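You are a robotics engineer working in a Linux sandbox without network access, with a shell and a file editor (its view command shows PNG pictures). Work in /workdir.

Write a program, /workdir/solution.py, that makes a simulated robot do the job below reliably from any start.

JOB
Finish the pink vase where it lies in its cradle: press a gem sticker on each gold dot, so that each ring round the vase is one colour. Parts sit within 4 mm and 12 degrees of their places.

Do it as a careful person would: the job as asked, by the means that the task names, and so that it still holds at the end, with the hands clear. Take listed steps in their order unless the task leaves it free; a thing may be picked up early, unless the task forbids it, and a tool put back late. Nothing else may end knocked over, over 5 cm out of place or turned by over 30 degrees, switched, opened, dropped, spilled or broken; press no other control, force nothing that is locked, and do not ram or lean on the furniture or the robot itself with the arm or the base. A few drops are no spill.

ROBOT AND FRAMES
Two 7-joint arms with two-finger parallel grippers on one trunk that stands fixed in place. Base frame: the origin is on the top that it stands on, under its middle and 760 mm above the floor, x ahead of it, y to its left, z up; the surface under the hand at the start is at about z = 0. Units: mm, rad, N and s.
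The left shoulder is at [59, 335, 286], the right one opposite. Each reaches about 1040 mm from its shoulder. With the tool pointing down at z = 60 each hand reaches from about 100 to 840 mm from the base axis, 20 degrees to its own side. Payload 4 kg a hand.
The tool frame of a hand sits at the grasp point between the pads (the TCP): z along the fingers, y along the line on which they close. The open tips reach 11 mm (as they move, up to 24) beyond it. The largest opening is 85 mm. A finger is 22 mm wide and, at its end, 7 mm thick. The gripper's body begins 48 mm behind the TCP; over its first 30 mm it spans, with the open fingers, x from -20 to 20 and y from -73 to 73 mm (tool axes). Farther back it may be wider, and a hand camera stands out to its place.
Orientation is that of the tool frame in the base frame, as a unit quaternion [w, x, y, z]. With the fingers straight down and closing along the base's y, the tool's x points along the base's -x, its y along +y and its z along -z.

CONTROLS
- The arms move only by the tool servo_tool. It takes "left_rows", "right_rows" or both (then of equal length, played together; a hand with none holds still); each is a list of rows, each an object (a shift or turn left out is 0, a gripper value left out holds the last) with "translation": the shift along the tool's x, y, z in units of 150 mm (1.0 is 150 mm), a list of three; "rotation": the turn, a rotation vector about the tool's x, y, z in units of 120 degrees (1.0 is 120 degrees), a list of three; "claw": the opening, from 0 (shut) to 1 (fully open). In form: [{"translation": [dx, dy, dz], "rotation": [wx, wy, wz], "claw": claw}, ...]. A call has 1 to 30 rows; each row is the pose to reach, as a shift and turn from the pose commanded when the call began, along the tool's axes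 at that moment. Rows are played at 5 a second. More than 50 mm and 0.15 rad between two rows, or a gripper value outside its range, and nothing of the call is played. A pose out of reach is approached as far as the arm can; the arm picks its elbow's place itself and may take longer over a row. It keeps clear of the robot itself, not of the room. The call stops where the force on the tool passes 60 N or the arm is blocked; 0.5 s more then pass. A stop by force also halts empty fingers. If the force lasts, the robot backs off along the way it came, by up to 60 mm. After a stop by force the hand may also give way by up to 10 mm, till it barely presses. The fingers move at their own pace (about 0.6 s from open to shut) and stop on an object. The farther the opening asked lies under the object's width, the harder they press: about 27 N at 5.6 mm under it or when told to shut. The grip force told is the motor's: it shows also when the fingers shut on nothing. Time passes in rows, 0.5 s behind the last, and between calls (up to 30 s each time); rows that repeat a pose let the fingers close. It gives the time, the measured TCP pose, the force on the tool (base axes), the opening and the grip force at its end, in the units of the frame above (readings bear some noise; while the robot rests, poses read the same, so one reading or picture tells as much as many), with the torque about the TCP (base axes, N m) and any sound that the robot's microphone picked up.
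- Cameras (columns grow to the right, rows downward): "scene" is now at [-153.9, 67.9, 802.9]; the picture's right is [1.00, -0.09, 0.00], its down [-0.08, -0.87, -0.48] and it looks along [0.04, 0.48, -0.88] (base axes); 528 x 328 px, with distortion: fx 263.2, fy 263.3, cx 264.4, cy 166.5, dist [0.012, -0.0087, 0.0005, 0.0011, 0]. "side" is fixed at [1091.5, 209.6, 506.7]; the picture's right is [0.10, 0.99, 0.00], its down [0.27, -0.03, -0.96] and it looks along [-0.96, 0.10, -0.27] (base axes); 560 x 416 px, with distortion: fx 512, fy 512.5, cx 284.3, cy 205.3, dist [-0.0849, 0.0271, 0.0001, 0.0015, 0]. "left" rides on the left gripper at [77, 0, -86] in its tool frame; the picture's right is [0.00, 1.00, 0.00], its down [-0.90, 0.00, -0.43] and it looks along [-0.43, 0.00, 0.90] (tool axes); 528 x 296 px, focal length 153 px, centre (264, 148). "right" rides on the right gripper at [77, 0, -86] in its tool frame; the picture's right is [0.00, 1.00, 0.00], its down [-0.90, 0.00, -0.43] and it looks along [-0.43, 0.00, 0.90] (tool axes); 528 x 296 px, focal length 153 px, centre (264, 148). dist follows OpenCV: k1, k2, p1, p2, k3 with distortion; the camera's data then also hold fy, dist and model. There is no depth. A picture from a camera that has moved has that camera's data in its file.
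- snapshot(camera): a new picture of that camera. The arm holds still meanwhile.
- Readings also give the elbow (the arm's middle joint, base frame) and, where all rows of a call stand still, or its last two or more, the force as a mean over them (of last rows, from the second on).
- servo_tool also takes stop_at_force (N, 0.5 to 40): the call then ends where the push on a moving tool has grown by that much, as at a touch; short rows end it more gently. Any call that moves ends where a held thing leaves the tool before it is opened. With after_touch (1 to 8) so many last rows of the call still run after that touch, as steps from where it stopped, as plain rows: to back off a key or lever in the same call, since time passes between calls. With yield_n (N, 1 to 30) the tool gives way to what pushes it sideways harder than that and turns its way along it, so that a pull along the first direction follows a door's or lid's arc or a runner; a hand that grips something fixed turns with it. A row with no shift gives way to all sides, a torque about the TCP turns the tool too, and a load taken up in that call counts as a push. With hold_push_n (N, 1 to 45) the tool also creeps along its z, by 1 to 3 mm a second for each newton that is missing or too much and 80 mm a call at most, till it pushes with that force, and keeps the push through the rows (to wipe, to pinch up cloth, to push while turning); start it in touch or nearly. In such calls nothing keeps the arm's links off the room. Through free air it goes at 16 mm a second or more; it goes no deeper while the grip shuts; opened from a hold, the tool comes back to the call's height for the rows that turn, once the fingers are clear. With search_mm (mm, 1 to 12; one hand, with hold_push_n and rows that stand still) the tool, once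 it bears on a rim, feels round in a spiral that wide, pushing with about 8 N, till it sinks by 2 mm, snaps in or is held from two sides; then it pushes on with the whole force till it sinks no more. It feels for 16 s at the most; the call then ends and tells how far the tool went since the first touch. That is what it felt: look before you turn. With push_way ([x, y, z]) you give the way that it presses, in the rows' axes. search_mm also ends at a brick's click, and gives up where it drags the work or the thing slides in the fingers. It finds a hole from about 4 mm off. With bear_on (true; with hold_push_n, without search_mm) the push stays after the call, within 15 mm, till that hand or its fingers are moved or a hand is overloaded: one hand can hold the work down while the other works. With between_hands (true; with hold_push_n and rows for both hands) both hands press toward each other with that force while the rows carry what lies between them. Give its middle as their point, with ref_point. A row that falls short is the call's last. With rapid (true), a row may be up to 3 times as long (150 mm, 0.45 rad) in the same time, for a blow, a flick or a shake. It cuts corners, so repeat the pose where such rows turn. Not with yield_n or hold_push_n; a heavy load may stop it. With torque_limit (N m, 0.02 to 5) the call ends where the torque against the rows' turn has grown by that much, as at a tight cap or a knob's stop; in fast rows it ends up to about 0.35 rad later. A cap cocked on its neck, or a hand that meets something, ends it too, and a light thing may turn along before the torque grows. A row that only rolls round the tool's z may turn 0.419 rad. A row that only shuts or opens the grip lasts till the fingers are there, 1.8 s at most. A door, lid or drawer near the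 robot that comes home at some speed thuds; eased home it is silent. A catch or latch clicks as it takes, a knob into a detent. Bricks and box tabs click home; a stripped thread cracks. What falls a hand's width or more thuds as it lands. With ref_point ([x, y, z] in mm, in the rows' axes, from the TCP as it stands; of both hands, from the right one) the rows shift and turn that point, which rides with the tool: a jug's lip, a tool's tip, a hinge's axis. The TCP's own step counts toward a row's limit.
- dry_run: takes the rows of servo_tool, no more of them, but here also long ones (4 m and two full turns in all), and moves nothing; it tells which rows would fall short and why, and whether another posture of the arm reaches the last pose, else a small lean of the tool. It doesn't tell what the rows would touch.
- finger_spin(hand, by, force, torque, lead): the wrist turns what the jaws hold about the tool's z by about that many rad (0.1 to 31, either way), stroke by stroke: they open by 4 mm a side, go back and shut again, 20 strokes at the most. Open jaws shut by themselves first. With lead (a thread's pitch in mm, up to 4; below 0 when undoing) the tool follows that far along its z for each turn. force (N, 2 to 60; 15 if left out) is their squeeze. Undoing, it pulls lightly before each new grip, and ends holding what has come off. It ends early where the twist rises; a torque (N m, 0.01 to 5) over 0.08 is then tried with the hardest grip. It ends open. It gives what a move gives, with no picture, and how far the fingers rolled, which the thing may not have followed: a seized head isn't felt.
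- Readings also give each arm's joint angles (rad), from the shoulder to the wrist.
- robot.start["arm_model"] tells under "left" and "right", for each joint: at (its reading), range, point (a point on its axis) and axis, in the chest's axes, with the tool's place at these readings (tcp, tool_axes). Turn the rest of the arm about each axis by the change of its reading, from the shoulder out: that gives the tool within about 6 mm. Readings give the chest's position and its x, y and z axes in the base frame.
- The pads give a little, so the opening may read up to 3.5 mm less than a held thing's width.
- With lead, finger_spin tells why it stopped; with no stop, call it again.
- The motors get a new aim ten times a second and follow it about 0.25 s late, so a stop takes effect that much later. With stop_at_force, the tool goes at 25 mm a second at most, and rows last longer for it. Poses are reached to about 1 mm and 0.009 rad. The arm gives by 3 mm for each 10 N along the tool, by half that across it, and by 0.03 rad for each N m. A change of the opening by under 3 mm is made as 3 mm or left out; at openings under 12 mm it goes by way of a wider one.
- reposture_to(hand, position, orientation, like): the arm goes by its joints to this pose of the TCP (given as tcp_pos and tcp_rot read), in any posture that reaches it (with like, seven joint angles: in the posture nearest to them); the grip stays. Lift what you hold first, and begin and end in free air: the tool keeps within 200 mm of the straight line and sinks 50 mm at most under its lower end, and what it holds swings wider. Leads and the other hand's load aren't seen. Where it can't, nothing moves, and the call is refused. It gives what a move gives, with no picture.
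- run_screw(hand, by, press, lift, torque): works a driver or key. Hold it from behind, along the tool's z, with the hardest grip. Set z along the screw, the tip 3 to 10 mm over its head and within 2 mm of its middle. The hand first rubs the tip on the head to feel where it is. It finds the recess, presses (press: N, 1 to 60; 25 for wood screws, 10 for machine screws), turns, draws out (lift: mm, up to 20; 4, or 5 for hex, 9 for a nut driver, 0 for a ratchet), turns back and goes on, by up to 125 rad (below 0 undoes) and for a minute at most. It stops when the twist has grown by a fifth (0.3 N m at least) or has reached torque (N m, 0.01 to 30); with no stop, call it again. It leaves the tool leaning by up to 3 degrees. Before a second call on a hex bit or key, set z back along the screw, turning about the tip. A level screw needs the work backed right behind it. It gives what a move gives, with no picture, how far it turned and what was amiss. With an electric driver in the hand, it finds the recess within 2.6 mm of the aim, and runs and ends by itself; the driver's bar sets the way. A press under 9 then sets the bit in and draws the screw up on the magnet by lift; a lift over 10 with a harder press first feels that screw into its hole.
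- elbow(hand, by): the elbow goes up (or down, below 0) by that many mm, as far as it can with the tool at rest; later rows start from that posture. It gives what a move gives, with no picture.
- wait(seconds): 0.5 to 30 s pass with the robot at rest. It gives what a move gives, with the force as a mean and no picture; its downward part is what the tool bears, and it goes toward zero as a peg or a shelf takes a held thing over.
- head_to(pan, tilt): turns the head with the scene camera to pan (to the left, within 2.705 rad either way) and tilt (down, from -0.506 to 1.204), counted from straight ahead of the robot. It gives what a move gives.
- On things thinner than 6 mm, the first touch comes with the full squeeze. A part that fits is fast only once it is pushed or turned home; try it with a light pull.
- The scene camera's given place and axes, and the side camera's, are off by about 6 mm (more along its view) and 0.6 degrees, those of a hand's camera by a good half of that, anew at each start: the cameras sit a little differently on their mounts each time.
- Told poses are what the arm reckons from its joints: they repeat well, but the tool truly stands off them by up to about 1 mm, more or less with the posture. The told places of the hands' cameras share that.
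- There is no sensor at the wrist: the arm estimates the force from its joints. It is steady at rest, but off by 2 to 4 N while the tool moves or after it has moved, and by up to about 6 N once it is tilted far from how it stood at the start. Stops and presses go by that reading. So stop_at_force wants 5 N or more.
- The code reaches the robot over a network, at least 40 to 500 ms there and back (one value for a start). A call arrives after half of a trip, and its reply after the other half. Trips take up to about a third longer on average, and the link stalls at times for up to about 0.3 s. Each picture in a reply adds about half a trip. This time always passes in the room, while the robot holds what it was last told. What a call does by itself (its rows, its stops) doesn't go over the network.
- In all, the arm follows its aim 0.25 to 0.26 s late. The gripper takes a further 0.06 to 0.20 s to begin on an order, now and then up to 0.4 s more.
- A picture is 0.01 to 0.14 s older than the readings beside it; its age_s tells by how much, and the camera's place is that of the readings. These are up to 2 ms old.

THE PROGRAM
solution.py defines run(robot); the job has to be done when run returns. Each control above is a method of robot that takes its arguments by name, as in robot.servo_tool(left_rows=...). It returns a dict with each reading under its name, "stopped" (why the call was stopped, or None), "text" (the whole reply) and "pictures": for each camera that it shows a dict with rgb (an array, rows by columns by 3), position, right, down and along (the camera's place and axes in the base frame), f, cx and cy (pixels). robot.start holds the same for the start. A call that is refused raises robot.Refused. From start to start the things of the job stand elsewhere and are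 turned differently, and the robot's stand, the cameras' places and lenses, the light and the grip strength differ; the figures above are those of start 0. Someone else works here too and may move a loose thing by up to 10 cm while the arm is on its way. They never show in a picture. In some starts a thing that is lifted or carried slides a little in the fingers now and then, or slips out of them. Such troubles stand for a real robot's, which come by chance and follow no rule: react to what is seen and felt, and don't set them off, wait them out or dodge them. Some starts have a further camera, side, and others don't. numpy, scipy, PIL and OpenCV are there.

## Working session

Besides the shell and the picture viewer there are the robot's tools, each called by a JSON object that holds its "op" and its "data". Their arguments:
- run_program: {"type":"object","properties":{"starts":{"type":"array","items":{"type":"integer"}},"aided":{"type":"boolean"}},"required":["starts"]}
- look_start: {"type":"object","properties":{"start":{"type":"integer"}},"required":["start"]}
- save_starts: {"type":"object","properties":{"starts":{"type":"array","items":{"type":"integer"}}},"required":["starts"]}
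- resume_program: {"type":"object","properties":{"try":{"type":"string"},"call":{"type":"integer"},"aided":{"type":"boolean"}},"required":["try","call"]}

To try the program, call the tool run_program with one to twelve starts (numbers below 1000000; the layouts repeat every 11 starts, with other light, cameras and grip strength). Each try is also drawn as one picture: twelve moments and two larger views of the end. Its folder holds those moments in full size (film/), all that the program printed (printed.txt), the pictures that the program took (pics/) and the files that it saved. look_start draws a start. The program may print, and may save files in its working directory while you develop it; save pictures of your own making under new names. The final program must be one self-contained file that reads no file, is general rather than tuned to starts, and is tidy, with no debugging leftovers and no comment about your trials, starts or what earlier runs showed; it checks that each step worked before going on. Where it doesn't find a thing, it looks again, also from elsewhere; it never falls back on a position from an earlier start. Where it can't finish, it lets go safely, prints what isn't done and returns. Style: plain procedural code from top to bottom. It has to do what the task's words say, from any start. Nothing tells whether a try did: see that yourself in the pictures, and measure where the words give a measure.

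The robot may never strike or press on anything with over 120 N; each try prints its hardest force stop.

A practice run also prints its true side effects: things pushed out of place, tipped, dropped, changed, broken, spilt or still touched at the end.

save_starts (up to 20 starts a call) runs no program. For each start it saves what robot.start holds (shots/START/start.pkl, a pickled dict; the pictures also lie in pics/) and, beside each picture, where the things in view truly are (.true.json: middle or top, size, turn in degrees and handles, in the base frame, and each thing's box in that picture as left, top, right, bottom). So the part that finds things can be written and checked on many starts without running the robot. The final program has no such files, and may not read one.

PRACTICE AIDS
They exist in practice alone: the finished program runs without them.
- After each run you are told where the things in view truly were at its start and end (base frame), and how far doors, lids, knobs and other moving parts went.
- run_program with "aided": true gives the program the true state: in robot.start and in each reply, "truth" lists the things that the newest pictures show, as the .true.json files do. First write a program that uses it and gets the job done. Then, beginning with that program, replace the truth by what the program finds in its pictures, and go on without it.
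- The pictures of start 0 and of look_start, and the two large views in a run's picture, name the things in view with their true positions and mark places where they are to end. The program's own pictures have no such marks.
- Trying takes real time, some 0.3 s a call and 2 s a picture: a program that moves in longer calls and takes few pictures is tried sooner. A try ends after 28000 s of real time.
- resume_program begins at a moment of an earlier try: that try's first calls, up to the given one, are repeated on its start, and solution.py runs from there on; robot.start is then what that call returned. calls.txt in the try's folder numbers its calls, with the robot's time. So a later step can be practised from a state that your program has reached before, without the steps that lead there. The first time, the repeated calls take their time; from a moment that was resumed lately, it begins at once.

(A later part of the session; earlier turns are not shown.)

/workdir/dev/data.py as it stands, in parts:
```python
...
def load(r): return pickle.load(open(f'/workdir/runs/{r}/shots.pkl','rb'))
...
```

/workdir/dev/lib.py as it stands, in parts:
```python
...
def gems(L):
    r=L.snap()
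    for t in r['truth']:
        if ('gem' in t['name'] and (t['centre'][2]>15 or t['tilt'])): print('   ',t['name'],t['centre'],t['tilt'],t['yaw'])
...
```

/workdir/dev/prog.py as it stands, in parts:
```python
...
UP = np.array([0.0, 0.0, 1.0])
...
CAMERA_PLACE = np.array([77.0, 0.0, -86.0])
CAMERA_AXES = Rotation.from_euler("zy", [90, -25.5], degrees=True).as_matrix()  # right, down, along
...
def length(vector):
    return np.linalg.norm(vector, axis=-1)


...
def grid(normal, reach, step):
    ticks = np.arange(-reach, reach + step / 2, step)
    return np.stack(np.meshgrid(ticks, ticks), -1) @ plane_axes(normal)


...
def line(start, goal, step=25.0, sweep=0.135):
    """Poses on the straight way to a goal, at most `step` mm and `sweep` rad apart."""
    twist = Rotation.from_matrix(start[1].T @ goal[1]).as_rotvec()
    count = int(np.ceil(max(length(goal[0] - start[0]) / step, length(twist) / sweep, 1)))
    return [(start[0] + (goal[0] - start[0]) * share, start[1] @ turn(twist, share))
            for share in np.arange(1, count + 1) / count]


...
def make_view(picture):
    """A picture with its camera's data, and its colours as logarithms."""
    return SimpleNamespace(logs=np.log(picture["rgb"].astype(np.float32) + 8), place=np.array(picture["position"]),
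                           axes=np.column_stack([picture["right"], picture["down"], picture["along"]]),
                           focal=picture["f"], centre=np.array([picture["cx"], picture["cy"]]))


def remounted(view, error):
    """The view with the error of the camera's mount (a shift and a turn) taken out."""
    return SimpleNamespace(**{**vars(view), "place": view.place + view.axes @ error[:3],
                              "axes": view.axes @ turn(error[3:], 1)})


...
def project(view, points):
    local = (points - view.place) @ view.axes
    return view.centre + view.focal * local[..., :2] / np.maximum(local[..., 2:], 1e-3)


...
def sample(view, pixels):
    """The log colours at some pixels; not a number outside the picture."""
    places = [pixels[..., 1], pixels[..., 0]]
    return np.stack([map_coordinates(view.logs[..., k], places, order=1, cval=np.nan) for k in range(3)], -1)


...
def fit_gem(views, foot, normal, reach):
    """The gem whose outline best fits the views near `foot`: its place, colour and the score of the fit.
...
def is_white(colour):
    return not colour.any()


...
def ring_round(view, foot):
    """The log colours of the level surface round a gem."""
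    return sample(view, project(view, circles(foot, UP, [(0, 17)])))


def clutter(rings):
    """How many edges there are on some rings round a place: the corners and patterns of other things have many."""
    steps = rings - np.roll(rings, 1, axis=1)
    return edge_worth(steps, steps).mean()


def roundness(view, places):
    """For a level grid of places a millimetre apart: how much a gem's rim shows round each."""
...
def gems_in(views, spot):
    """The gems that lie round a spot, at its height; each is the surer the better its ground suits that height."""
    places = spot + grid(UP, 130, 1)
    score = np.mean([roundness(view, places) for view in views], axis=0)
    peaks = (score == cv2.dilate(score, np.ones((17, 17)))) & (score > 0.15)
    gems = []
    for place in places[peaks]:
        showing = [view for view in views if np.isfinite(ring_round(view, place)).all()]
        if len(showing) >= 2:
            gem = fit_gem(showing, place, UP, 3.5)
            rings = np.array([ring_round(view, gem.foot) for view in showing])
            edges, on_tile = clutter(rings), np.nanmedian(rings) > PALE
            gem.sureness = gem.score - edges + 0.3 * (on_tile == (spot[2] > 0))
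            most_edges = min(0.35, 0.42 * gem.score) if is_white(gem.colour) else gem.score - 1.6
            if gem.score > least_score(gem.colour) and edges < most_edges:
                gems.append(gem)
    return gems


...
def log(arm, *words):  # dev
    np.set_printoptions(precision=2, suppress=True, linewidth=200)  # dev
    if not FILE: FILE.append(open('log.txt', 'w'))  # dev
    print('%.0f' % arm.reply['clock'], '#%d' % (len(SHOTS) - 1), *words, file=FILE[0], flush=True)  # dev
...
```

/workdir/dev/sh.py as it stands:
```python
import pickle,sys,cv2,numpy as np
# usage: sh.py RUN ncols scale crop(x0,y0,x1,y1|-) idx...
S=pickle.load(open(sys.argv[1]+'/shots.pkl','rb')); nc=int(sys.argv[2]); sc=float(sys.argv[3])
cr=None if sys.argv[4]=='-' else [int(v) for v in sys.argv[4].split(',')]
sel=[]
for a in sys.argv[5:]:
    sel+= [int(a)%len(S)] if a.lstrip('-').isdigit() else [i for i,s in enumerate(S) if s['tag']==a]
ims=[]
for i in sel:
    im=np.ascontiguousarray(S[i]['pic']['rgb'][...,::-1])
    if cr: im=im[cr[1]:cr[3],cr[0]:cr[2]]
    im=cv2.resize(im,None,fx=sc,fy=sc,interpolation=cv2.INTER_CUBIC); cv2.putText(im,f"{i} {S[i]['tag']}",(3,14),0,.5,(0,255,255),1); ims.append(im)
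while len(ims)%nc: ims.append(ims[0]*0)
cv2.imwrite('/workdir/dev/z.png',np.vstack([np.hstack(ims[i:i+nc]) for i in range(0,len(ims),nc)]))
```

View /workdir/dev/z1.png

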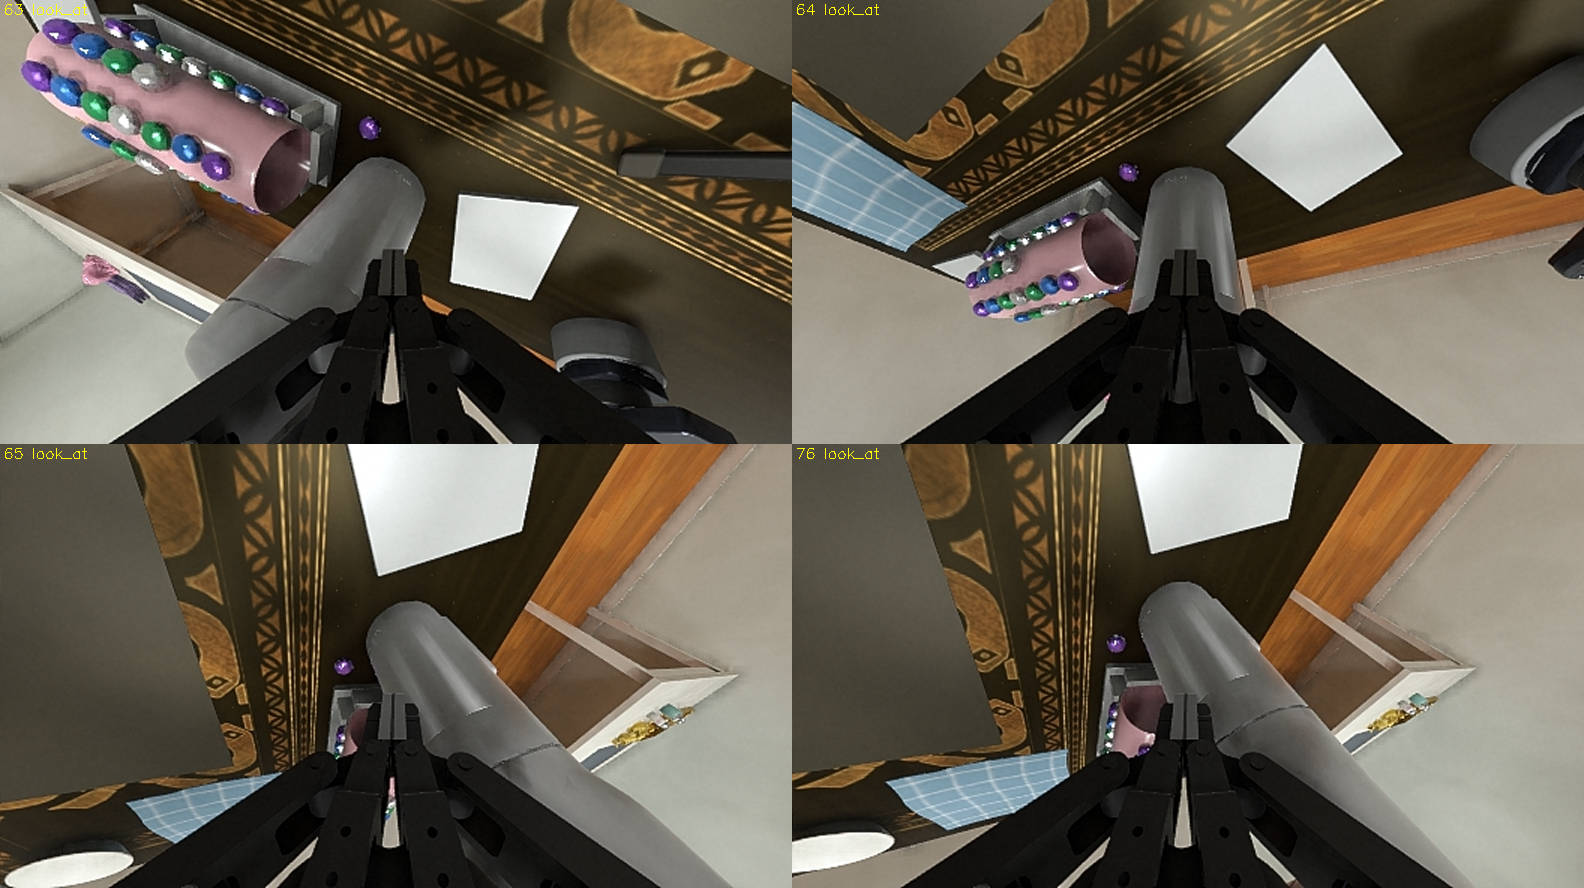

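View /workdir/dev/z.png

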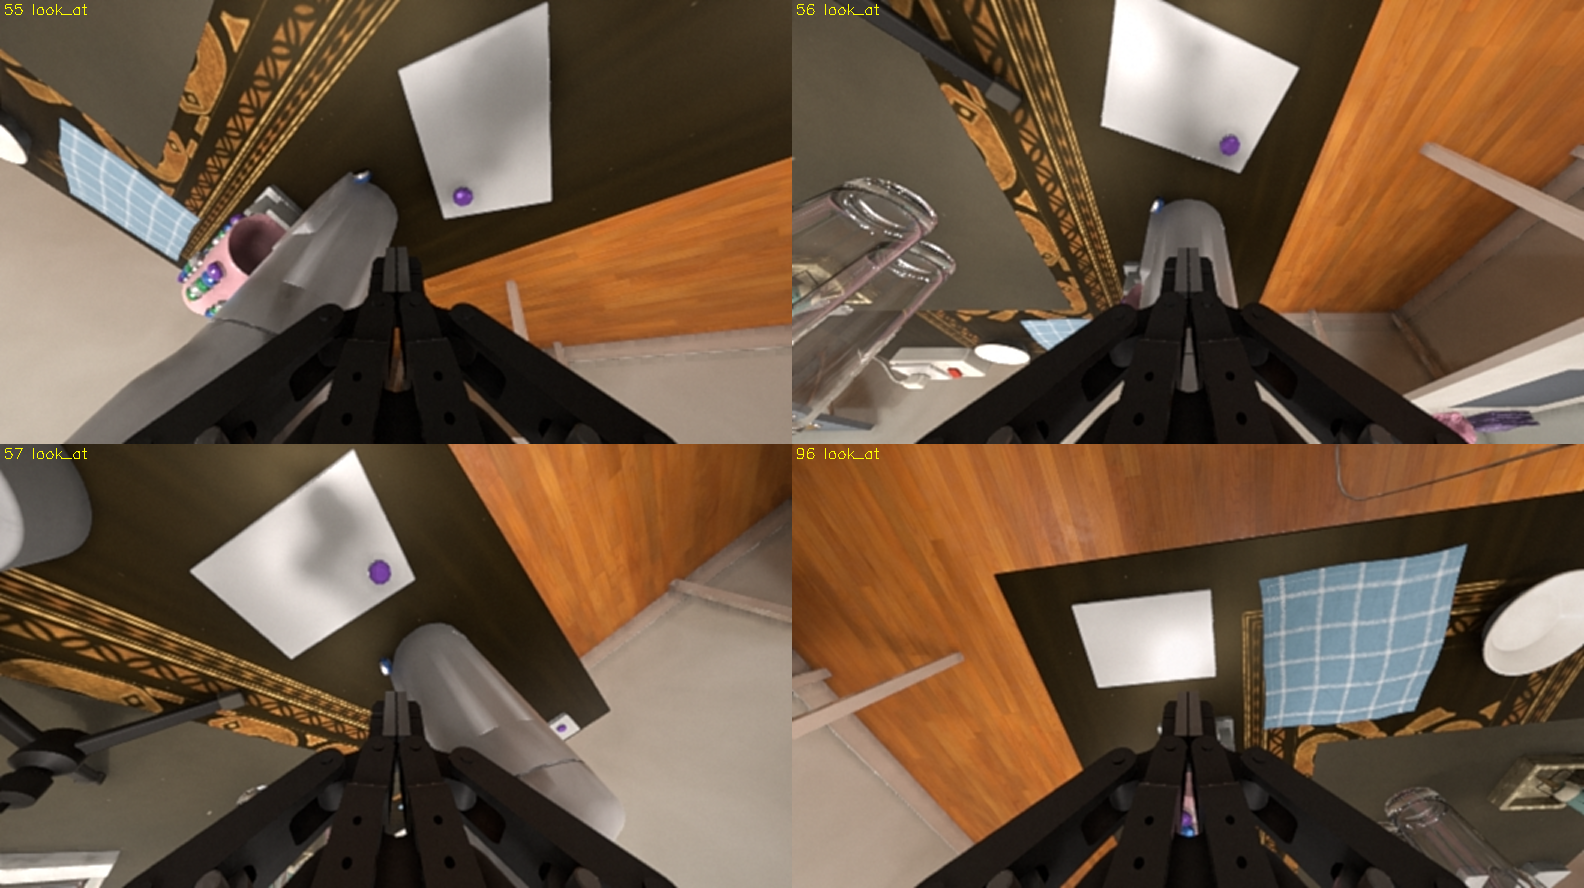

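```bash
cd /workdir/dev; cat > t41.py <<'E'
import pickle,glob,sys,numpy as np
for d in sorted(glob.glob('../runs/0[123]*_*')):
    try: S=pickle.load(open(d+'/shots.pkl','rb'))
    except Exception as e: continue
    seen=[]
    for i,s in enumerate(S):
        for t in (s.get('truth') or []) if isinstance(s,dict) else []:
            if t['name']=='gem sticker':
                c=np.array(t['centre'])
                odd=(c[2]<13 or (16<c[2]<103 and s['tag']=='look_at') or (c[2]<30 and t['tilt']>10))
                if odd and all(np.linalg.norm(c-o)>5 for o in seen):
                    seen.append(c); print(d[8:],i,c,t['tilt'],t['foot_top_z'])
E
python t41.py | head -60
```

```text
022_start2 29 [378. 486.   6.] 0 [1.0, 11.0]
022_start2 39 [198. 529.   7.] 167 [-1.0, 14.0]
022_start2 56 [247. 575.   5.] 180 [0.0, 11.0]
026_start8 112 [ -15. -547.   99.] 45 [85.0, 112.0]
026_start8 112 [ -15. -527.   99.] 45 [88.0, 111.0]
029_start108 26 [-229. -464.    6.] 0 [1.0, 11.0]
030_start107 31 [-218. -402.    6.] 180 [1.0, 11.0]
030_start108 36 [-115. -458.    5.] 0 [0.0, 11.0]
031_start123 34 [220. 460.   5.] 0 [0.0, 11.0]
032_start129 47 [  24. -286.   10.] 90 [-3.0, 22.0]
032_start132 55 [127. 367.   5.] 0 [0.0, 11.0]
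032_start135 39 [360. 471.   6.] 180 [1.0, 11.0]
032_start135 40 [122. 516.  95.] 68 [84.0, 107.0]
```

```bash
cd /workdir; ls shots/1 shots/1/pics; python - <<'E'
import json,glob
for s in (0,1,4):
  seen=set()
  for f in sorted(glob.glob(f'/workdir/shots/{s}/pics/*.true.json')):
    T=json.load(open(f))
    T=T if isinstance(T,list) else T.get('things',T)
    for t in T:
        k=(t['name'],tuple(t.get('centre',[])))
        if k not in seen and t['name']!='gem sticker': seen.add(k); print(s,t['name'],t.get('centre'),t.get('size'),t.get('yaw'))
E
```

```text
shots/1:
pics
start.pkl

shots/1/pics:
000_left.json
000_left.png
000_left.true.json
000_right.json
000_right.png
000_right.true.json
000_scene.json
000_scene.png
000_scene.true.json
000_side.json
000_side.png
000_side.true.json
0 table tripod [264.0, 84.0, 67.0] [34.0, 34.0, 58.0] 8.0
0 tripod leg [336.0, 94.0, 26.0] None None
0 tripod leg [237.0, 18.0, 26.0] None None
0 medium vase [429.0, 388.0, 96.0] [84.0, 84.0, 190.0] -90.0
0 tripod leg [221.0, 141.0, 26.0] None None
```

```bash
cd /workdir/dev; cat > t42.py <<'E'
import pickle,glob,sys,re,numpy as np
rows=[]
for d in sorted(glob.glob('../runs/03[012]_*')):
    try: S=pickle.load(open(d+'/shots.pkl','rb'))
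    except Exception as e: continue
    L=open(d+'/log.txt').read().split('\n')
    for k,l in enumerate(L):
        m=re.match(r'(\d+) #(\d+) dot .*held (\S+) (\S+)',l)
        if not m: continue
        s=S[int(m[2])]
        if not s['truth']: continue
        p,R=s['pose']
        t=min([t for t in s['truth'] if t['name']=='gem sticker'],key=lambda t:np.linalg.norm(R.T@(np.array(t['centre'])-p)-[9,0,21]))
        v=R.T@(np.array(t['centre'])-p)
        nxt=[x for x in L[k+1:k+6] if ' released ' in x]
        h=re.search(r'h (\S+) slide (\S+)',nxt[0]) if nxt else None
        rows.append((d[8:],int(m[2]),float(m[3]),float(m[4]),v[0],v[2],t['tilt'],float(h[1]) if h else np.nan,float(h[2]) if h else np.nan))
A=np.array([r[2:] for r in rows]); print(len(A),'mean',np.nanmean(A,0).round(2),'sd',np.nanstd(A,0).round(2))
print('held pct',np.percentile(A[:,0],[1,5,25,50,75,95,99]))
for r in rows:
    if r[2]>1.0 or abs(r[6]-22.5)>4 or r[7]>2.2 or r[5]>22.6: print(r[0],r[1],'held %.1f sc %.2f x %.1f z %.1f tilt %d h %.1f slide %.1f'%r[2:])
E
python t42.py
```

```text
124 mean [-0.56  2.5   6.57 21.05 22.46  0.97 -0.17] sd [0.95 0.43 0.65 0.63 1.07 0.97 1.02]
held pct [-2.577 -1.9   -1.3   -0.6    0.     0.9    1.977]
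032_start128 31 held 0.9 sc 1.67 x 5.5 z 22.3 tilt 23 h 4.4 slide 0.8
032_start128 43 held -1.0 sc 2.54 x 5.2 z 22.7 tilt 21 h 0.5 slide 0.2
032_start128 55 held -0.6 sc 2.77 x 6.6 z 21.2 tilt 17 h 1.1 slide -5.3
032_start128 58 held -0.9 sc 2.65 x 5.7 z 22.6 tilt 22 h 1.0 slide 0.3
032_start133 30 held -0.4 sc 1.66 x 6.7 z 21.6 tilt 26 h 2.8 slide -0.1
032_start133 38 held 0.3 sc 2.75 x 6.2 z 22.0 tilt 23 h 3.0 slide 0.5
032_start133 50 held 2.0 sc 2.56 x 7.4 z 21.8 tilt 23 h 2.8 slide -0.7
032_start133 62 held 1.1 sc 2.55 x 5.6 z 21.5 tilt 23 h 2.7 slide -0.3
032_start135 35 held 2.7 sc 2.78 x 7.4 z 23.6 tilt 23 h 8.5 slide -5.2
032_start136 19 held 1.9 sc 2.28 x 7.0 z 21.7 tilt 23 h 1.0 slide 0.9
```

```bash
cd /workdir/dev; cat > t43.py <<'E'
import pickle,glob,sys,numpy as np,cv2
import prog as P
things={}
for d in sorted(glob.glob('../runs/032_*')):
    S=pickle.load(open(d+'/shots.pkl','rb'))
    n=int(d.split('start')[1])%11
    for s in S:
        for t in s['truth'] or []:
            if t['name'] not in('gem sticker',) and 'size' in t: things.setdefault((n,t['name']),set()).add((tuple(t['centre']),tuple(t['size']),t['yaw']))
for k in sorted(things):
    if k[1] in('tall vase','pink vase','sticker tile','table tripod') or k[0] in (0,1): print(k,sorted(things[k])[:2])
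ims=[]
for n in (0,1,4,8):
    st=pickle.load(open(f'../shots/{n}/start.pkl','rb'))
    v=P.make_view(st['pictures']['scene'])
    sg=1 if n in(0,) else -1
    xs=np.arange(450,-350,-2.);ys=np.arange(850,-50,-2.) if sg>0 else np.arange(50,-850,-2.)
    G=np.stack([*np.meshgrid(xs,ys,indexing='ij'),np.zeros((len(xs),len(ys)))],-1)
    im=np.nan_to_num(np.exp(P.sample(v,P.project(v,G)))-8).clip(0,255).astype(np.uint8)[...,::-1].copy()
    im=(255*(im/255)**0.6).astype(np.uint8)
    for x in range(-300,450,100): cv2.putText(im,str(x),(0,(450-x)//2),0,.35,(0,255,255)); cv2.line(im,(25,(450-x)//2),(450,(450-x)//2),(0,120,120))
    cv2.circle(im,(int((ys[0]-sg*330)/2),(450-60)//2),52,(0,0,255))
    ims.append(im)
cv2.imwrite('z.png',cv2.resize(np.vstack([np.hstack(ims[:2]),np.hstack(ims[2:])]),None,fx=1.4,fy=1.4))
E
python t43.py
```

```text
(0, 'gem dish') [((455.0, 700.0, 12.0), (110.0, 110.0, 24.0), -90.0)]
(0, 'marbled cradle') [((85.0, 505.0, 22.0), (210.0, 100.0, 45.0), -90.0)]
(0, 'medium vase') [((429.0, 388.0, 96.0), (84.0, 84.0, 190.0), -90.0)]
(0, 'pink vase') [((85.0, 505.0, 60.0), (190.0, 101.0, 93.0), -90.0)]
(0, 'rhinestone pack') [((367.0, -230.0, 2.0), (205.0, 113.0, 2.0), -101.0)]
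(0, 'sticker tile') [((55.0, 735.0, 5.0), (100.0, 145.0, 9.0), -98.0), ((64.0, 187.0, 5.0), (100.0, 145.0, 9.0), -65.0)]
(0, 'table tripod') [((264.0, 84.0, 67.0), (34.0, 34.0, 58.0), 8.0)]
(0, 'tall vase') [((394.0, 297.0, 113.0), (84.0, 84.0, 225.0), -90.0)]
(1, 'gem dish') [((-355.0, -700.0, 12.0), (110.0, 110.0, 24.0), 90.0)]
(1, 'marbled cradle') [((15.0, -505.0, 22.0), (210.0, 100.0, 45.0), 90.0)]
(1, 'medium vase') [((-328.0, -388.0, 96.0), (84.0, 84.0, 190.0), 90.0)]
(1, 'pink vase') [((15.0, -505.0, 60.0), (190.0, 101.0, 93.0), 90.0)]
(1, 'sticker tile') [((48.0, -168.0, 5.0), (100.0, 145.0, 9.0), 123.0), ((48.0, -168.0, 5.0), (100.0, 145.0, 9.0), 124.0)]
(1, 'table tripod') [((-164.0, -84.0, 67.0), (34.0, 34.0, 58.0), -172.0)]
(1, 'tall vase') [((-294.0, -298.0, 113.0), (84.0, 84.0, 225.0), 90.0)]
(2, 'pink vase') [((85.0, 505.0, 60.0), (190.0, 101.0, 93.0), -90.0)]
(2, 'sticker tile') [((36.0, 737.0, 5.0), (100.0, 145.0, 9.0), -88.0), ((37.0, 737.0, 5.0), (100.0, 145.0, 9.0), -88.0)]
(2, 'table tripod') [((264.0, 84.0, 67.0), (34.0, 34.0, 58.0), 8.0)]
(2, 'tall vase') [((394.0, 297.0, 113.0), (84.0, 84.0, 225.0), -90.0)]
(3, 'pink vase') [((83.0, 504.0, 60.0), (190.0, 101.0, 93.0), -90.0), ((83.0, 505.0, 60.0), (190.0, 101.0, 93.0), -90.0)]
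(3, 'sticker tile') [((62.0, 169.0, 5.0), (100.0, 145.0, 9.0), -53.0), ((63.0, 169.0, 5.0), (100.0, 145.0, 9.0), -53.0)]
(3, 'table tripod') [((264.0, 84.0, 67.0), (34.0, 34.0, 58.0), 8.0)]
(3, 'tall vase') [((394.0, 297.0, 113.0), (84.0, 84.0, 225.0), -90.0)]
(4, 'pink vase') [((15.0, -505.0, 60.0), (190.0, 101.0, 93.0), 90.0)]
(4, 'sticker tile') [((60.0, -187.0, 5.0), (100.0, 145.0, 9.0), 96.0), ((61.0, -187.0, 5.0), (100.0, 145.0, 9.0), 96.0)]
(4, 'table tripod') [((-164.0, -84.0, 67.0), (34.0, 34.0, 58.0), -172.0)]
(4, 'tall vase') [((-294.0, -298.0, 113.0), (84.0, 84.0, 225.0), 90.0)]
(5, 'pink vase') [((15.0, -505.0, 60.0), (190.0, 101.0, 93.0), 90.0)]
(5, 'sticker tile') [((46.0, -189.0, 5.0), (100.0, 145.0, 9.0), 69.0), ((47.0, -189.0, 5.0), (100.0, 145.0, 9.0), 69.0)]
(5, 'table tripod') [((-164.0, -84.0, 67.0), (34.0, 34.0, 58.0), -172.0)]
(5, 'tall vase') [((-294.0, -298.0, 113.0), (84.0, 84.0, 225.0), 90.0)]
(6, 'pink vase') [((85.0, 505.0, 60.0), (190.0, 101.0, 93.0), -90.0)]
(6, 'sticker tile') [((68.0, 728.0, 5.0), (100.0, 145.0, 9.0), -94.0), ((89.0, 195.0, 5.0), (100.0, 145.0, 9.0), -102.0)]
(6, 'table tripod') [((264.0, 84.0, 67.0), (34.0, 34.0, 58.0), 8.0)]
(6, 'tall vase') [((394.0, 297.0, 113.0), (84.0, 84.0, 225.0), -90.0)]
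(7, 'pink vase') [((85.0, 505.0, 60.0), (190.0, 101.0, 93.0), -90.0)]
(7, 'sticker tile') [((47.0, 212.0, 5.0), (100.0, 145.0, 9.0), -87.0), ((47.0, 213.0, 5.0), (100.0, 145.0, 9.0), -87.0)]
(7, 'table tripod') [((264.0, 84.0, 67.0), (34.0, 34.0, 58.0), 8.0)]
(7, 'tall vase') [((394.0, 297.0, 113.0), (84.0, 84.0, 225.0), -90.0)]
(8, 'pink vase') [((15.0, -505.0, 60.0), (190.0, 101.0, 93.0), 90.0)]
(8, 'sticker tile') [((53.0, -729.0, 5.0), (100.0, 145.0, 9.0), 89.0), ((54.0, -729.0, 5.0), (100.0, 145.0, 9.0), 89.0)]
(8, 'table tripod') [((-164.0, -84.0, 67.0), (34.0, 34.0, 58.0), -172.0)]
(8, 'tall vase') [((-294.0, -298.0, 113.0), (84.0, 84.0, 225.0), 90.0)]
(9, 'pink vase') [((15.0, -505.0, 60.0), (190.0, 101.0, 93.0), 90.0)]
(9, 'sticker tile') [((76.0, -746.0, 5.0), (100.0, 145.0, 9.0), 90.0), ((77.0, -746.0, 5.0), (100.0, 145.0, 9.0), 90.0)]
(9, 'table tripod') [((-164.0, -84.0, 67.0), (34.0, 34.0, 58.0), -172.0)]
(9, 'tall vase') [((-294.0, -298.0, 113.0), (84.0, 84.0, 225.0), 90.0)]
(10, 'pink vase') [((85.0, 505.0, 60.0), (190.0, 101.0, 93.0), -90.0)]
(10, 'sticker tile') [((34.0, 737.0, 5.0), (100.0, 145.0, 9.0), -99.0), ((35.0, 737.0, 5.0), (100.0, 145.0, 9.0), -99.0)]
(10, 'table tripod') [((264.0, 84.0, 67.0), (34.0, 34.0, 58.0), 8.0)]
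(10, 'tall vase') [((394.0, 297.0, 113.0), (84.0, 84.0, 225.0), -90.0)]
```

View /workdir/dev/z.png

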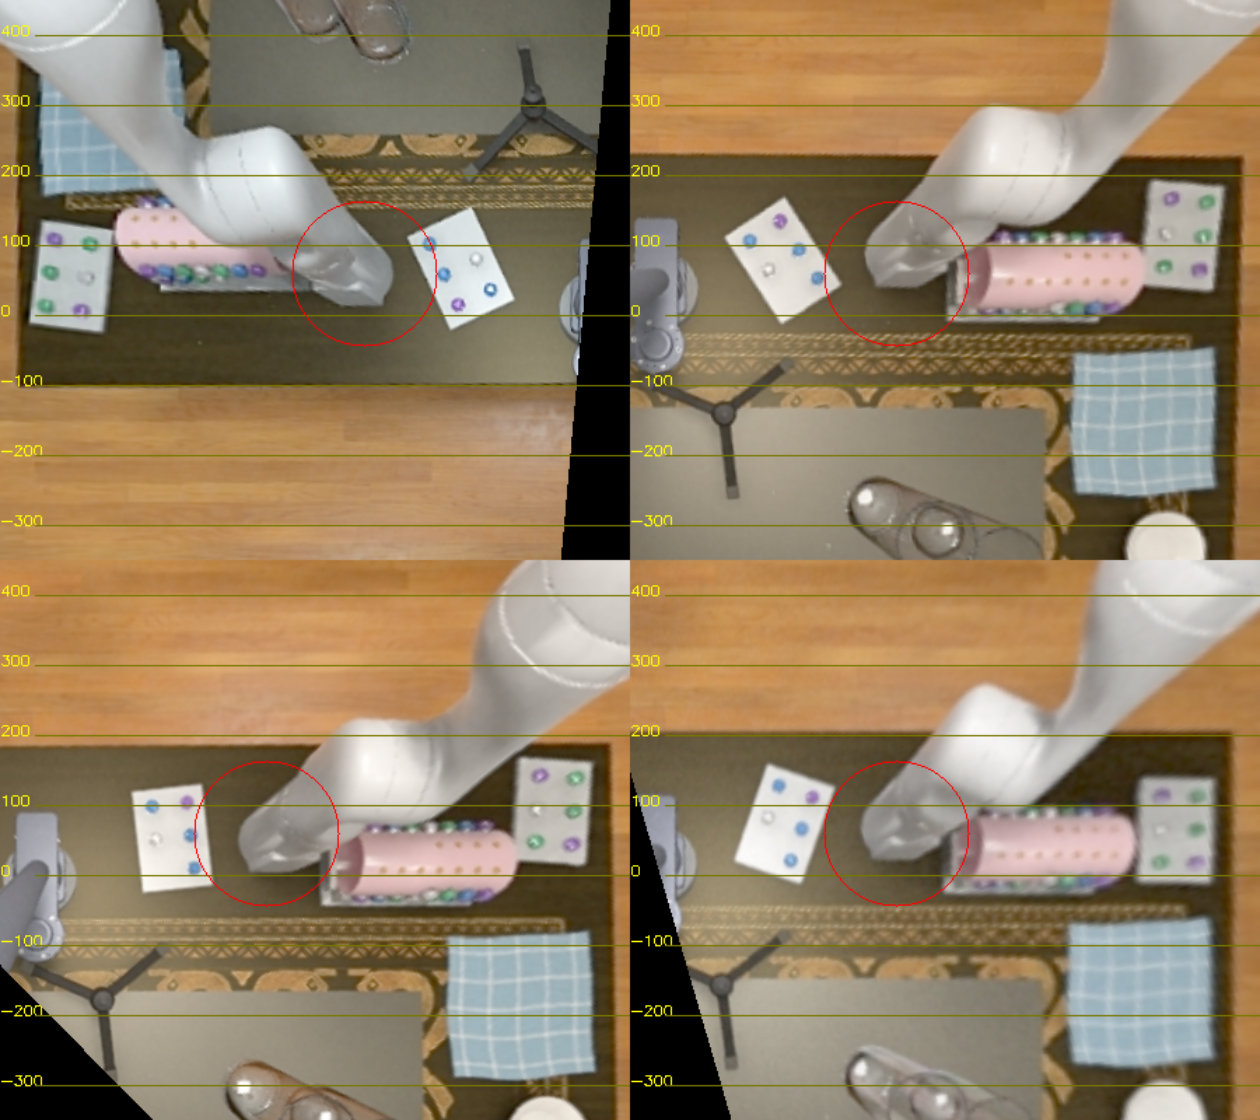

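```bash
cd /workdir; for d in runs/029_* runs/03[12]_*; do grep -H "TROUBLE" $d/log.txt | cut -c6-150; done | grep -v start132; cd dev; cat > t44.py <<'E'
import pickle,glob,sys,numpy as np
for d in sorted(glob.glob('../runs/0[23]*_*')):
    try: S=pickle.load(open(d+'/shots.pkl','rb'))
    except Exception as e: continue
    first={}
    for i,s in enumerate(S):
        for t in (s.get('truth') or []):
            if t['name'] in('sticker tile','marbled cradle'):
                c=np.array(t['centre']); k=(t['name'],abs(c[1])>450)
                if k in first and np.linalg.norm(first[k]-c)>4: print(d[8:],i,s['clock'],k,first[k],c); first[k]=c
                first.setdefault(k,c)
E
python t44.py
```

```text
031_start116/log.txt:368 #39 TROUBLE the gem did not stay on the vase
031_start117/log.txt:333 #33 TROUBLE the gem did not stay on the vase
031_start123/log.txt:379 #37 TROUBLE a gem is not where it was seen
031_start123/log.txt:596 #62 TROUBLE a gem is not where it was seen
031_start123/log.txt:778 #86 TROUBLE a gem is not where it was seen
031_start123/log.txt:962 #113 TROUBLE a gem is not where it was seen
031_start123/log.txt:1146 #140 TROUBLE a gem is not where it was seen
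031_start123/log.txt:1327 #167 TROUBLE a gem is not where it was seen
031_start124/log.txt:329 #32 TROUBLE the gem did not stay on the vase
032_start126/log.txt:280 #30 TROUBLE a gem is not where it was seen
032_start129/log.txt:634 #46 TROUBLE the arm was stopped: stopped in row 7 (right hand): the held thing left the tool; the commanded pose is now 
032_start135/log.txt:399 #39 TROUBLE the gem could not be taken again
032_start136/log.txt:313 #31 TROUBLE the arm was stopped: stopped in row 3 (right hand): the held thing left the tool; the commanded pose is now 
030_start108 37 533.5 ('sticker tile', np.True_) [  76. -746.    5.] [  80. -745.    5.]
```

```bash
cd /workdir; grep -v "travel miss" runs/032_start136/log.txt | awk '$1<330' | grep -v "site\|push\|settle\|grip\|released\|done\|dot" | cut -c1-160; grep -v "travel miss" runs/032_start126/log.txt | awk '$1<300' | grep "spot\|gem\|hover\|TROUBLE" | cut -c1-160; cat dev/t39.py
```

```text
7 #-1 POSTURE [-0.47  0.23  0.29  1.36 -0.07  1.56 -2.38]
44 #7 POSTURE [ 0.56  0.43  2.85  1.91 -0.12  1.64 -0.21]
52 #7 rough [  11.74 -500.09  106.  ] [ 0.01 -1.   -0.  ]
52 #7 fine [  15.68 -500.06   64.68] [ 0. -1.  0.] BA 11 [6, 6, 6, 6, 6, 6, 6, 6, 6, 6, 6] rms 0.06 [-1.63  0.9  -2.54] [ 0.05 -0.02  0.06] [265.97 164.3 ] sway
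52 #7 spot [  78.99 -732.49   16.  ]
63 #10 gem [ 147.7  -705.41    9.  ] [0.52 0.85] 2.80 2.91
63 #10 gem [ 143.82 -755.21    9.  ] [-0.85 -0.53] 2.78 2.89
63 #10 gem [  97.23 -751.72    9.  ] [-0.86 -0.51] 2.78 2.88
63 #10 gem [  50.12 -748.03    9.  ] [0.51 0.86] 2.72 2.86
63 #10 gem [  54.07 -697.92    9.  ] [-0.87 -0.49] 2.67 2.79
63 #10 gem [ 100.79 -702.27    9.  ] [0. 0.] 0.90 1.04
63 #10 spot [  47.87 -193.66   16.  ]
88 #13 gem [ 110.62 -207.34    9.  ] [0.53 0.85] 2.82 2.94
88 #13 gem [  63.91 -212.45    9.  ] [-0.77  0.64] 2.62 2.73
88 #13 gem [ 105.25 -157.7     9.  ] [-0.77  0.64] 2.60 2.68
88 #13 gem [  17.11 -217.67    9.  ] [-0.77  0.64] 2.50 2.63
88 #13 gem [  56.05 -160.87    0.  ] [0. 0.] 0.62 0.38
88 #13 GEM [ 110.62 -207.34    9.  ] [  -0.56 -434.45  103.52]
98 #14 hover [-0.37 -0.45  0.  ] [0.52 0.86] 2.60 lean 24 true [-0.39  1.02 -0.35]
141 #17 GEM [  63.91 -212.45    9.  ] [  -0.52 -457.94  103.51]
152 #18 hover [-0.36  0.36  0.  ] [-0.74  0.67] 2.50 lean 28 true [-0.33  0.31 -0.35]
197 #21 GEM [ 143.82 -755.21    9.  ] [  -0.49 -481.39  103.47]
202 #22 hover [-0.02  0.39  0.  ] [-0.85 -0.53] 2.79 lean 20 true [ 0.16  0.21 -0.35]
243 #25 GEM [ 100.79 -702.27    9.  ] [  -0.5  -504.83  103.31]
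248 #26 hover [-0.23  0.51  0.  ] [0. 0.] 0.82 lean 20 true [ 0.41  0.29 -0.35]
288 #29 GEM [  56.05 -160.87    0.  ] [  31.64 -504.82  103.6 ]
299 #30 hover [ 0.93 -1.08  0.  ] [0. 0.] 0.68 lean 20 true [-0.77  0.67  8.65]
308 #31 hover [-0.03 -0.9   0.  ] [0. 0.] 0.75 lean 22 true [-0.16  1.34  8.65]
313 #31 TEXT ['stopped in row 3 (right hand): the held thing left the tool; the commanded pose is now the measured one']
313 #31 TROUBLE the arm was stopped: stopped in row 3 (right hand): the held thing left the tool; the commanded pose is now the measured one
319 #31 POSTURE [ 0.3  -0.13 -0.81  1.77 -0.21  1.83 -0.3 ]
46 #7 spot [  98.85 -733.6    16.  ]
56 #10 gem [ 147.43 -719.35    9.  ] [0.55 0.84] 2.69 2.84
56 #10 gem [  99.81 -769.31    9.  ] [-0.82 -0.57] 2.67 2.79
56 #10 gem [  52.4  -768.93    9.  ] [0.54 0.84] 2.50 2.68
56 #10 gem [ 146.85 -769.67    9.  ] [-0.83 -0.55] 2.54 2.66
56 #10 gem [  52.9  -718.47    9.  ] [-0.85 -0.53] 2.46 2.63
56 #10 gem [ 100.07 -719.01    9.  ] [0. 0.] 0.80 0.95
56 #10 spot [  46.62 -197.51   16.  ]
84 #13 gem [  81.64 -229.2     9.  ] [0.56 0.83] 2.77 2.85
84 #13 gem [  -6.41 -195.4     9.  ] [-0.78  0.63] 2.50 2.63
84 #13 gem [  99.68 -182.39    9.  ] [-0.8  0.6] 2.46 2.56
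84 #13 gem [  37.54 -212.41    9.  ] [-0.78  0.63] 2.41 2.54
84 #13 gem [  52.11 -163.72    9.  ] [0. 0.] 0.58 0.65
91 #14 hover [0.19 0.18 0.  ] [0.56 0.83] 2.53 lean 30 true [ 0.75 -0.36 -0.35]
143 #18 hover [ 1.02 -0.94  0.  ] [-0.76  0.65] 2.32 lean 22 true [ 0.06  0.7  -0.35]
190 #22 hover [0.18 0.09 0.  ] [-0.83 -0.56] 2.66 lean 20 true [ 0.03 -0.21 -0.35]
233 #26 hover [-0.23  0.52  0.  ] [0. 0.] 0.78 lean 20 true [ 0.11  0.52 -0.35]
280 #30 hover [ 1.03 -0.81  0.  ] [0. 0.] 0.54 lean 22 true [-3.1   0.84 -0.35]
280 #30 TROUBLE a gem is not where it was seen
292 #31 hover [-0.09  0.21  0.  ] [-0.83 -0.56] 2.68 lean 20 true [ 0.13  0.58 -0.35]
import pickle,numpy as np
from prog import *
np.set_printoptions(precision=2,suppress=True,linewidth=220)
C=pickle.load(open('cands0.pkl','rb'))+pickle.load(open('cands1.pkl','rb'))
Wt=[c for c in C if c['white']]
T=[c for c in Wt if c['z']==9 and c['d']<3]
f=lambda c:'%s #%d z%d %s score %.2f edges %.2f n %d r %.2f d %.1f ground %.2f in %.2f'%(c['run'][-3:],c['i'],c['z'],c['foot'][:2].round(),c['score'],c['edges'],c['n'],c['r'],c['d'],c['ground'],c['inner'])
print(len(T),'true whites; worst:'); [print('  ',f(c)) for c in sorted(T,key=lambda c:c['score']-c['edges'])[:8]]
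print('margins',np.sort([c['score']-c['edges']-max([o['score']-o['edges'] for o in Wt if o['run']==c['run'] and o['i']==c['i'] and o['z']==0 and length(o['foot']-c['foot'])<18]+[-9]) for c in T])[:12])
F=[c for c in Wt if c['d']>15]; print('false'); [print('  ',f(c)) for c in sorted(F,key=lambda c:c['edges']/min(0.38,0.42*c['score']))[:8]]
F=[c for c in C if not c['white'] and c['d']>15]; print('false col'); [print('  ',f(c)) for c in sorted(F,key=lambda c:c['edges']-c['score'])[:3]]
F=[c for c in C if not c['white'] and c['d']<3 and c['z']==9]; print('true col'); [print('  ',f(c)) for c in sorted(F,key=lambda c:c['score']-c['edges'])[:4]]
print('edges of true whites',np.sort([c['edges'] for c in T])[-8:],np.sort([c['edges']/c['score'] for c in T])[-8:],'ground',np.sort([c['ground'] for c in C if c['d']<3 and c['z']==9])[:5])
print([f(c) for c in C if c['d']<3 and c['z']==0 and c['ground']<4.6])
```

```bash
cd /workdir/dev; python sh.py ../runs/032_start136 4 3 184,40,344,200 11 12 13 30; cp z.png z1.png;  python sh.py ../runs/032_start126 4 3 184,40,344,200 11 12 13 30; python - <<'E'
import cv2,numpy as np
cv2.imwrite('z.png',np.vstack([cv2.imread('z1.png'),cv2.imread('z.png')]))
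E
cat > t45.py <<'E'
import pickle,sys,numpy as np
from prog import *
np.set_printoptions(precision=2,suppress=True,linewidth=220)
def view_of(s):
    v=make_view(s['pic']); p,R=s['pose']; v.place,v.axes=p+R@CAMERA_PLACE,R@CAMERA_AXES
    return remounted(v,s['mount'])
if __name__=='__main__':
  for run in ('136','126'):
    S=pickle.load(open(f'../runs/032_start{run}/shots.pkl','rb'))
    V=[view_of(S[i]) for i in (11,12,13)]
    for t in S[12]['truth']:
        c=np.array(t['centre'])
        if t['name']=='gem sticker' and c[2]<20 and abs(c[1])<300:
            foot=np.array([c[0],c[1],9.]); g=fit_gem(V,foot,UP,3.5)
            if is_white(g.colour):
                rings=np.array([ring_round(v,g.foot) for v in V])
                print(run,foot,g.foot-foot,g.score,[round(fit_gem([v],foot,UP,3.5).score,2) for v in V],[fit_gem([v],foot,UP,3.5).foot-foot for v in V],clutter(rings),np.nanmedian(rings))
                places=foot+grid(UP,20,1); sc=np.mean([roundness(v,foot+grid(UP,50,1)) for v in V],axis=0)[44:57,44:57]; print(sc.max(),np.unravel_index(sc.argmax(),sc.shape))
E
python t45.py
```

```text
136 [  59. -163.    9.] [-0.29  0.21  0.  ] 0.71207505 [np.float32(0.64), np.float32(0.71), np.float32(0.88)] [array([ 1.35, -0.84,  0.  ]), array([-0.25,  0.73,  0.  ]), array([-0.65,  0.42,  0.  ])] 0.20390265 4.8478975
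0.22101142 (np.int64(12), np.int64(9))
126 [  55. -166.    9.] [0.87 0.29 0.  ] 0.6464638 [np.float32(0.56), np.float32(0.71), np.float32(0.83)] [array([1.26, 1.94, 0.  ]), array([0.77, 0.63, 0.  ]), array([ 1.36, -1.18,  0.  ])] 0.19723535 5.0852127
0.19516277 (np.int64(11), np.int64(8))
```

View /workdir/dev/z.png

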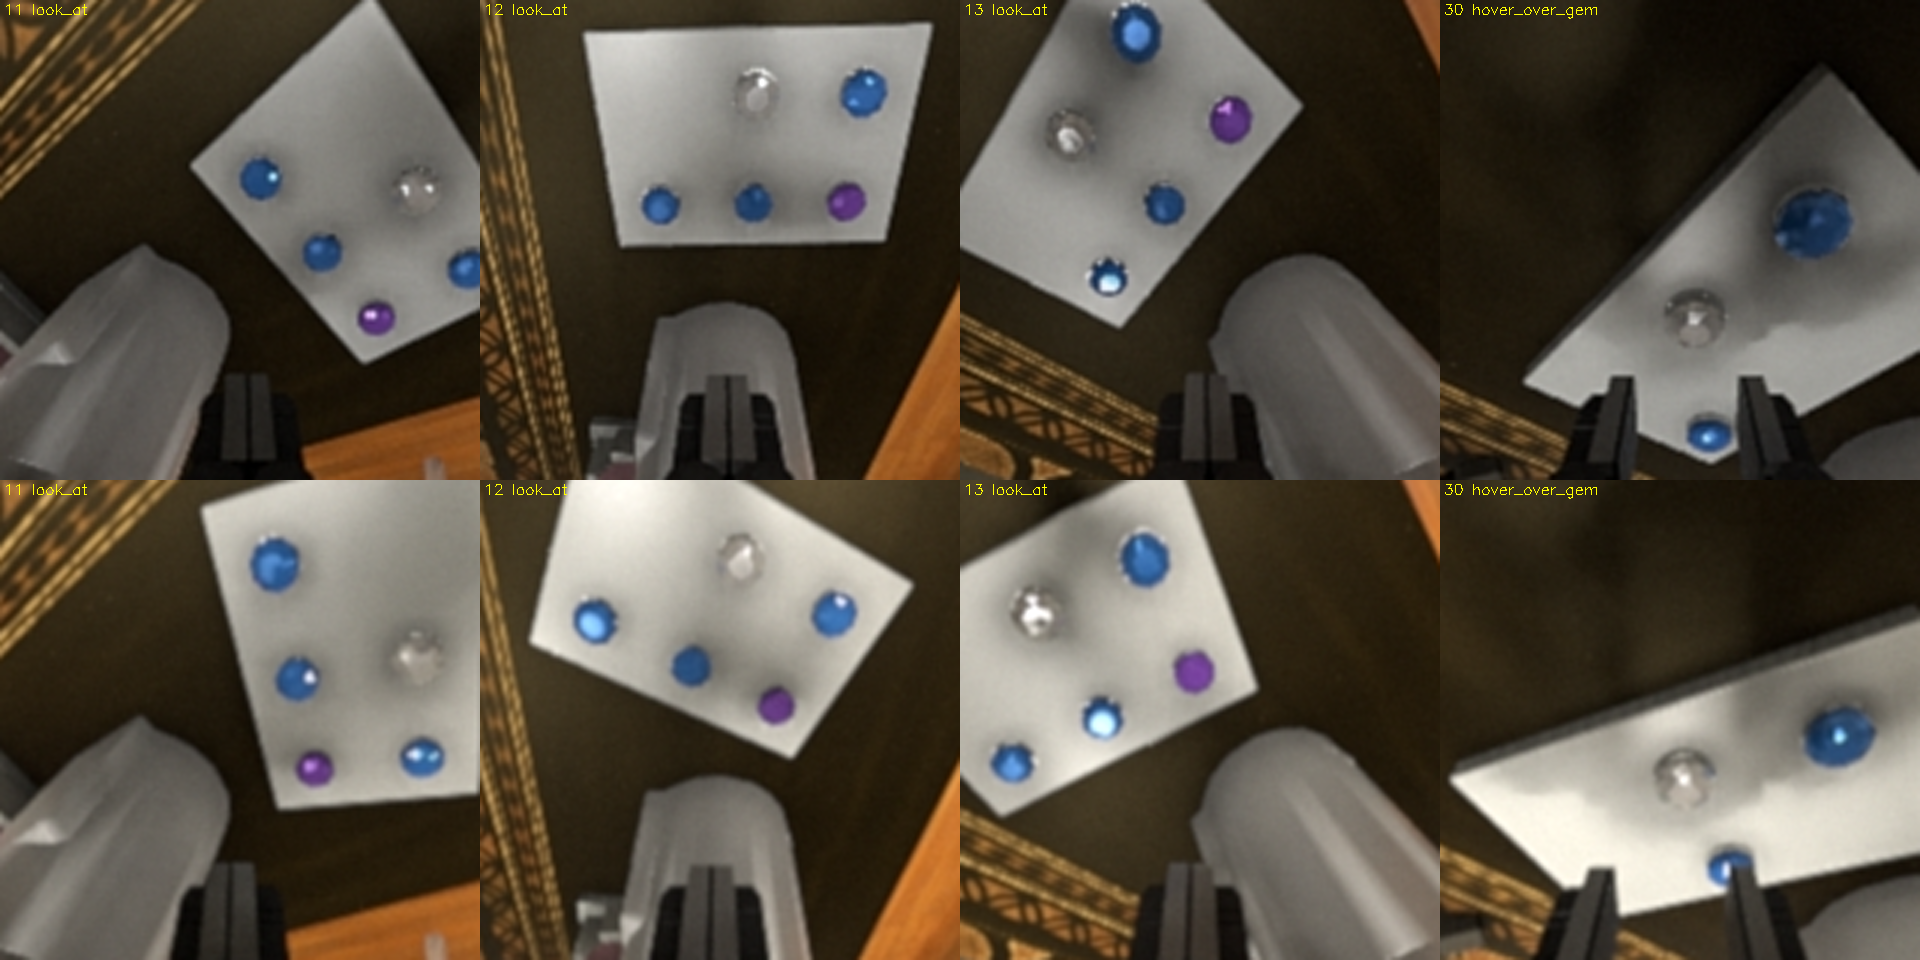

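```bash
cd /workdir/dev; cat > t46.py <<'E'
# survey check over recorded runs: python t46.py part nparts
import pickle,sys,glob,re,numpy as np,time
import prog as P
from t45 import view_of
np.set_printoptions(precision=1,suppress=True,linewidth=220)
part,n=int(sys.argv[1]),int(sys.argv[2])
runs=[d for d in sorted(glob.glob('../runs/029_*')+glob.glob('../runs/03[12]_*'))][part::n]
errs=[];tot=0;t0=time.time();cnt=0
for d in runs:
    try: S=pickle.load(open(d+'/shots.pkl','rb'))
    except Exception: continue
    L=open(d+'/log.txt').read().split('\n')
    spots=[(int(m[1]),np.array(m[2].split(),float)) for m in (re.match(r'\d+ #(\d+) spot \[(.*)\]',l) for l in L) if m][:4]
    for i,spot in spots:
        if not S[i+1]['truth'] or any(S[i+k]['tag']!='look_at' for k in(1,2,3)): continue
        V=[view_of(S[i+k]) for k in(1,2,3)]
        spot=spot*[1,1,0]
        found=P.gems_in(V,spot+P.UP*9)+P.gems_in(V,spot); gems=[]; cnt+=1
        for g in sorted(found,key=lambda g:-g.sureness):
            if all(P.length(g.foot-o.foot)>18 for o in gems): gems.append(g)
        T={tuple(t['centre']) for k in(1,2,3) for t in S[i+k]['truth'] if t['name']=='gem sticker'}
        T=[np.array(c)-[0,0,5.35] for c in T]
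        near=[c for c in T if c[2]<15 and abs(c-spot)[:2].max()<100]
        for c in near:
            tot+=1
            e=min([(P.length(g.foot-c),k) for k,g in enumerate(gems)]+[(99,-1)])
            if e[0]>2.5: print(d[8:],i,'MISS/OFF',c,'%.1f'%e[0],(gems[e[1]].foot,'%.2f'%gems[e[1]].score) if e[0]<20 else '')
            elif P.is_white(gems[e[1]].colour): errs.append((e[0],gems[e[1]].score))
        for g in gems:
            if min(P.length(g.foot-c) for c in T)>15: print(d[8:],i,'FALSE',g.foot,g.colour,'%.2f %.2f'%(g.score,g.sureness))
errs=np.array(errs);print(tot,'gems; whites',len(errs),'err',errs[:,0].mean().round(2),errs[:,0].max().round(2),'min score',np.sort(errs[:,1])[:4].round(2).tolist(),'s per survey %.1f'%((time.time()-t0)/cnt))
E
(python t46.py 0 2 > a.txt & python t46.py 1 2 > b.txt; wait); cat a.txt b.txt; sed -i 's/gem = fit_gem(showing, place, UP, 3.5)/gem = fit_gem(showing, place, UP, 7)/' prog.py; echo ---; (timeout 400 python t46.py 0 2 > a.txt & timeout 400 python t46.py 1 2 > b.txt; wait); cat a.txt b.txt
```

```text
029_start106 7 MISS/OFF [ 48.  188.    8.7] 2.5 (array([ 49.8, 186.3,   9. ]), '0.67')
029_start108 7 MISS/OFF [ 123.  -721.     8.7] 2.8 (array([ 125.7, -721.6,    9. ]), '2.44')
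029_start108 7 MISS/OFF [  76.  -721.     8.7] 2.6 (array([  78.5, -720.7,    9. ]), '0.82')
029_start108 10 MISS/OFF [  92.  -153.     8.7] 3.8 (array([  92.1, -149.3,    9. ]), '0.85')
032_start129 54 MISS/OFF [  24.  -286.     4.7] 99.0 
215 gems; whites 35 err 0.94 2.01 min score [0.75, 0.79, 0.8, 0.81] s per survey 6.2
031_start116 10 MISS/OFF [ 85.  171.    8.7] 4.9 (array([ 89.5, 169. ,   9. ]), '0.59')
031_start124 10 MISS/OFF [ 40.  120.    8.7] 46.8 
032_start126 10 MISS/OFF [  55.  -166.     8.7] 3.7 (array([  52.1, -163.7,    9. ]), '0.58')
032_start132 73 MISS/OFF [127.  367.   -0.3] 3.9 (array([125.2, 370.4,   0. ]), '2.61')
032_start136 10 MISS/OFF [  59.  -163.     8.7] 6.1 (array([  54.2, -159.2,    9. ]), '0.60')
196 gems; whites 33 err 0.8 1.8 min score [0.73, 0.74, 0.77, 0.78] s per survey 6.0
---
Still running in the background as job /tmp/bash_jobs.1000/13052fad68d8 (pid 8089).
```

```bash
cd /workdir/dev; cat a.txt b.txt
```

```text
(no output)
```

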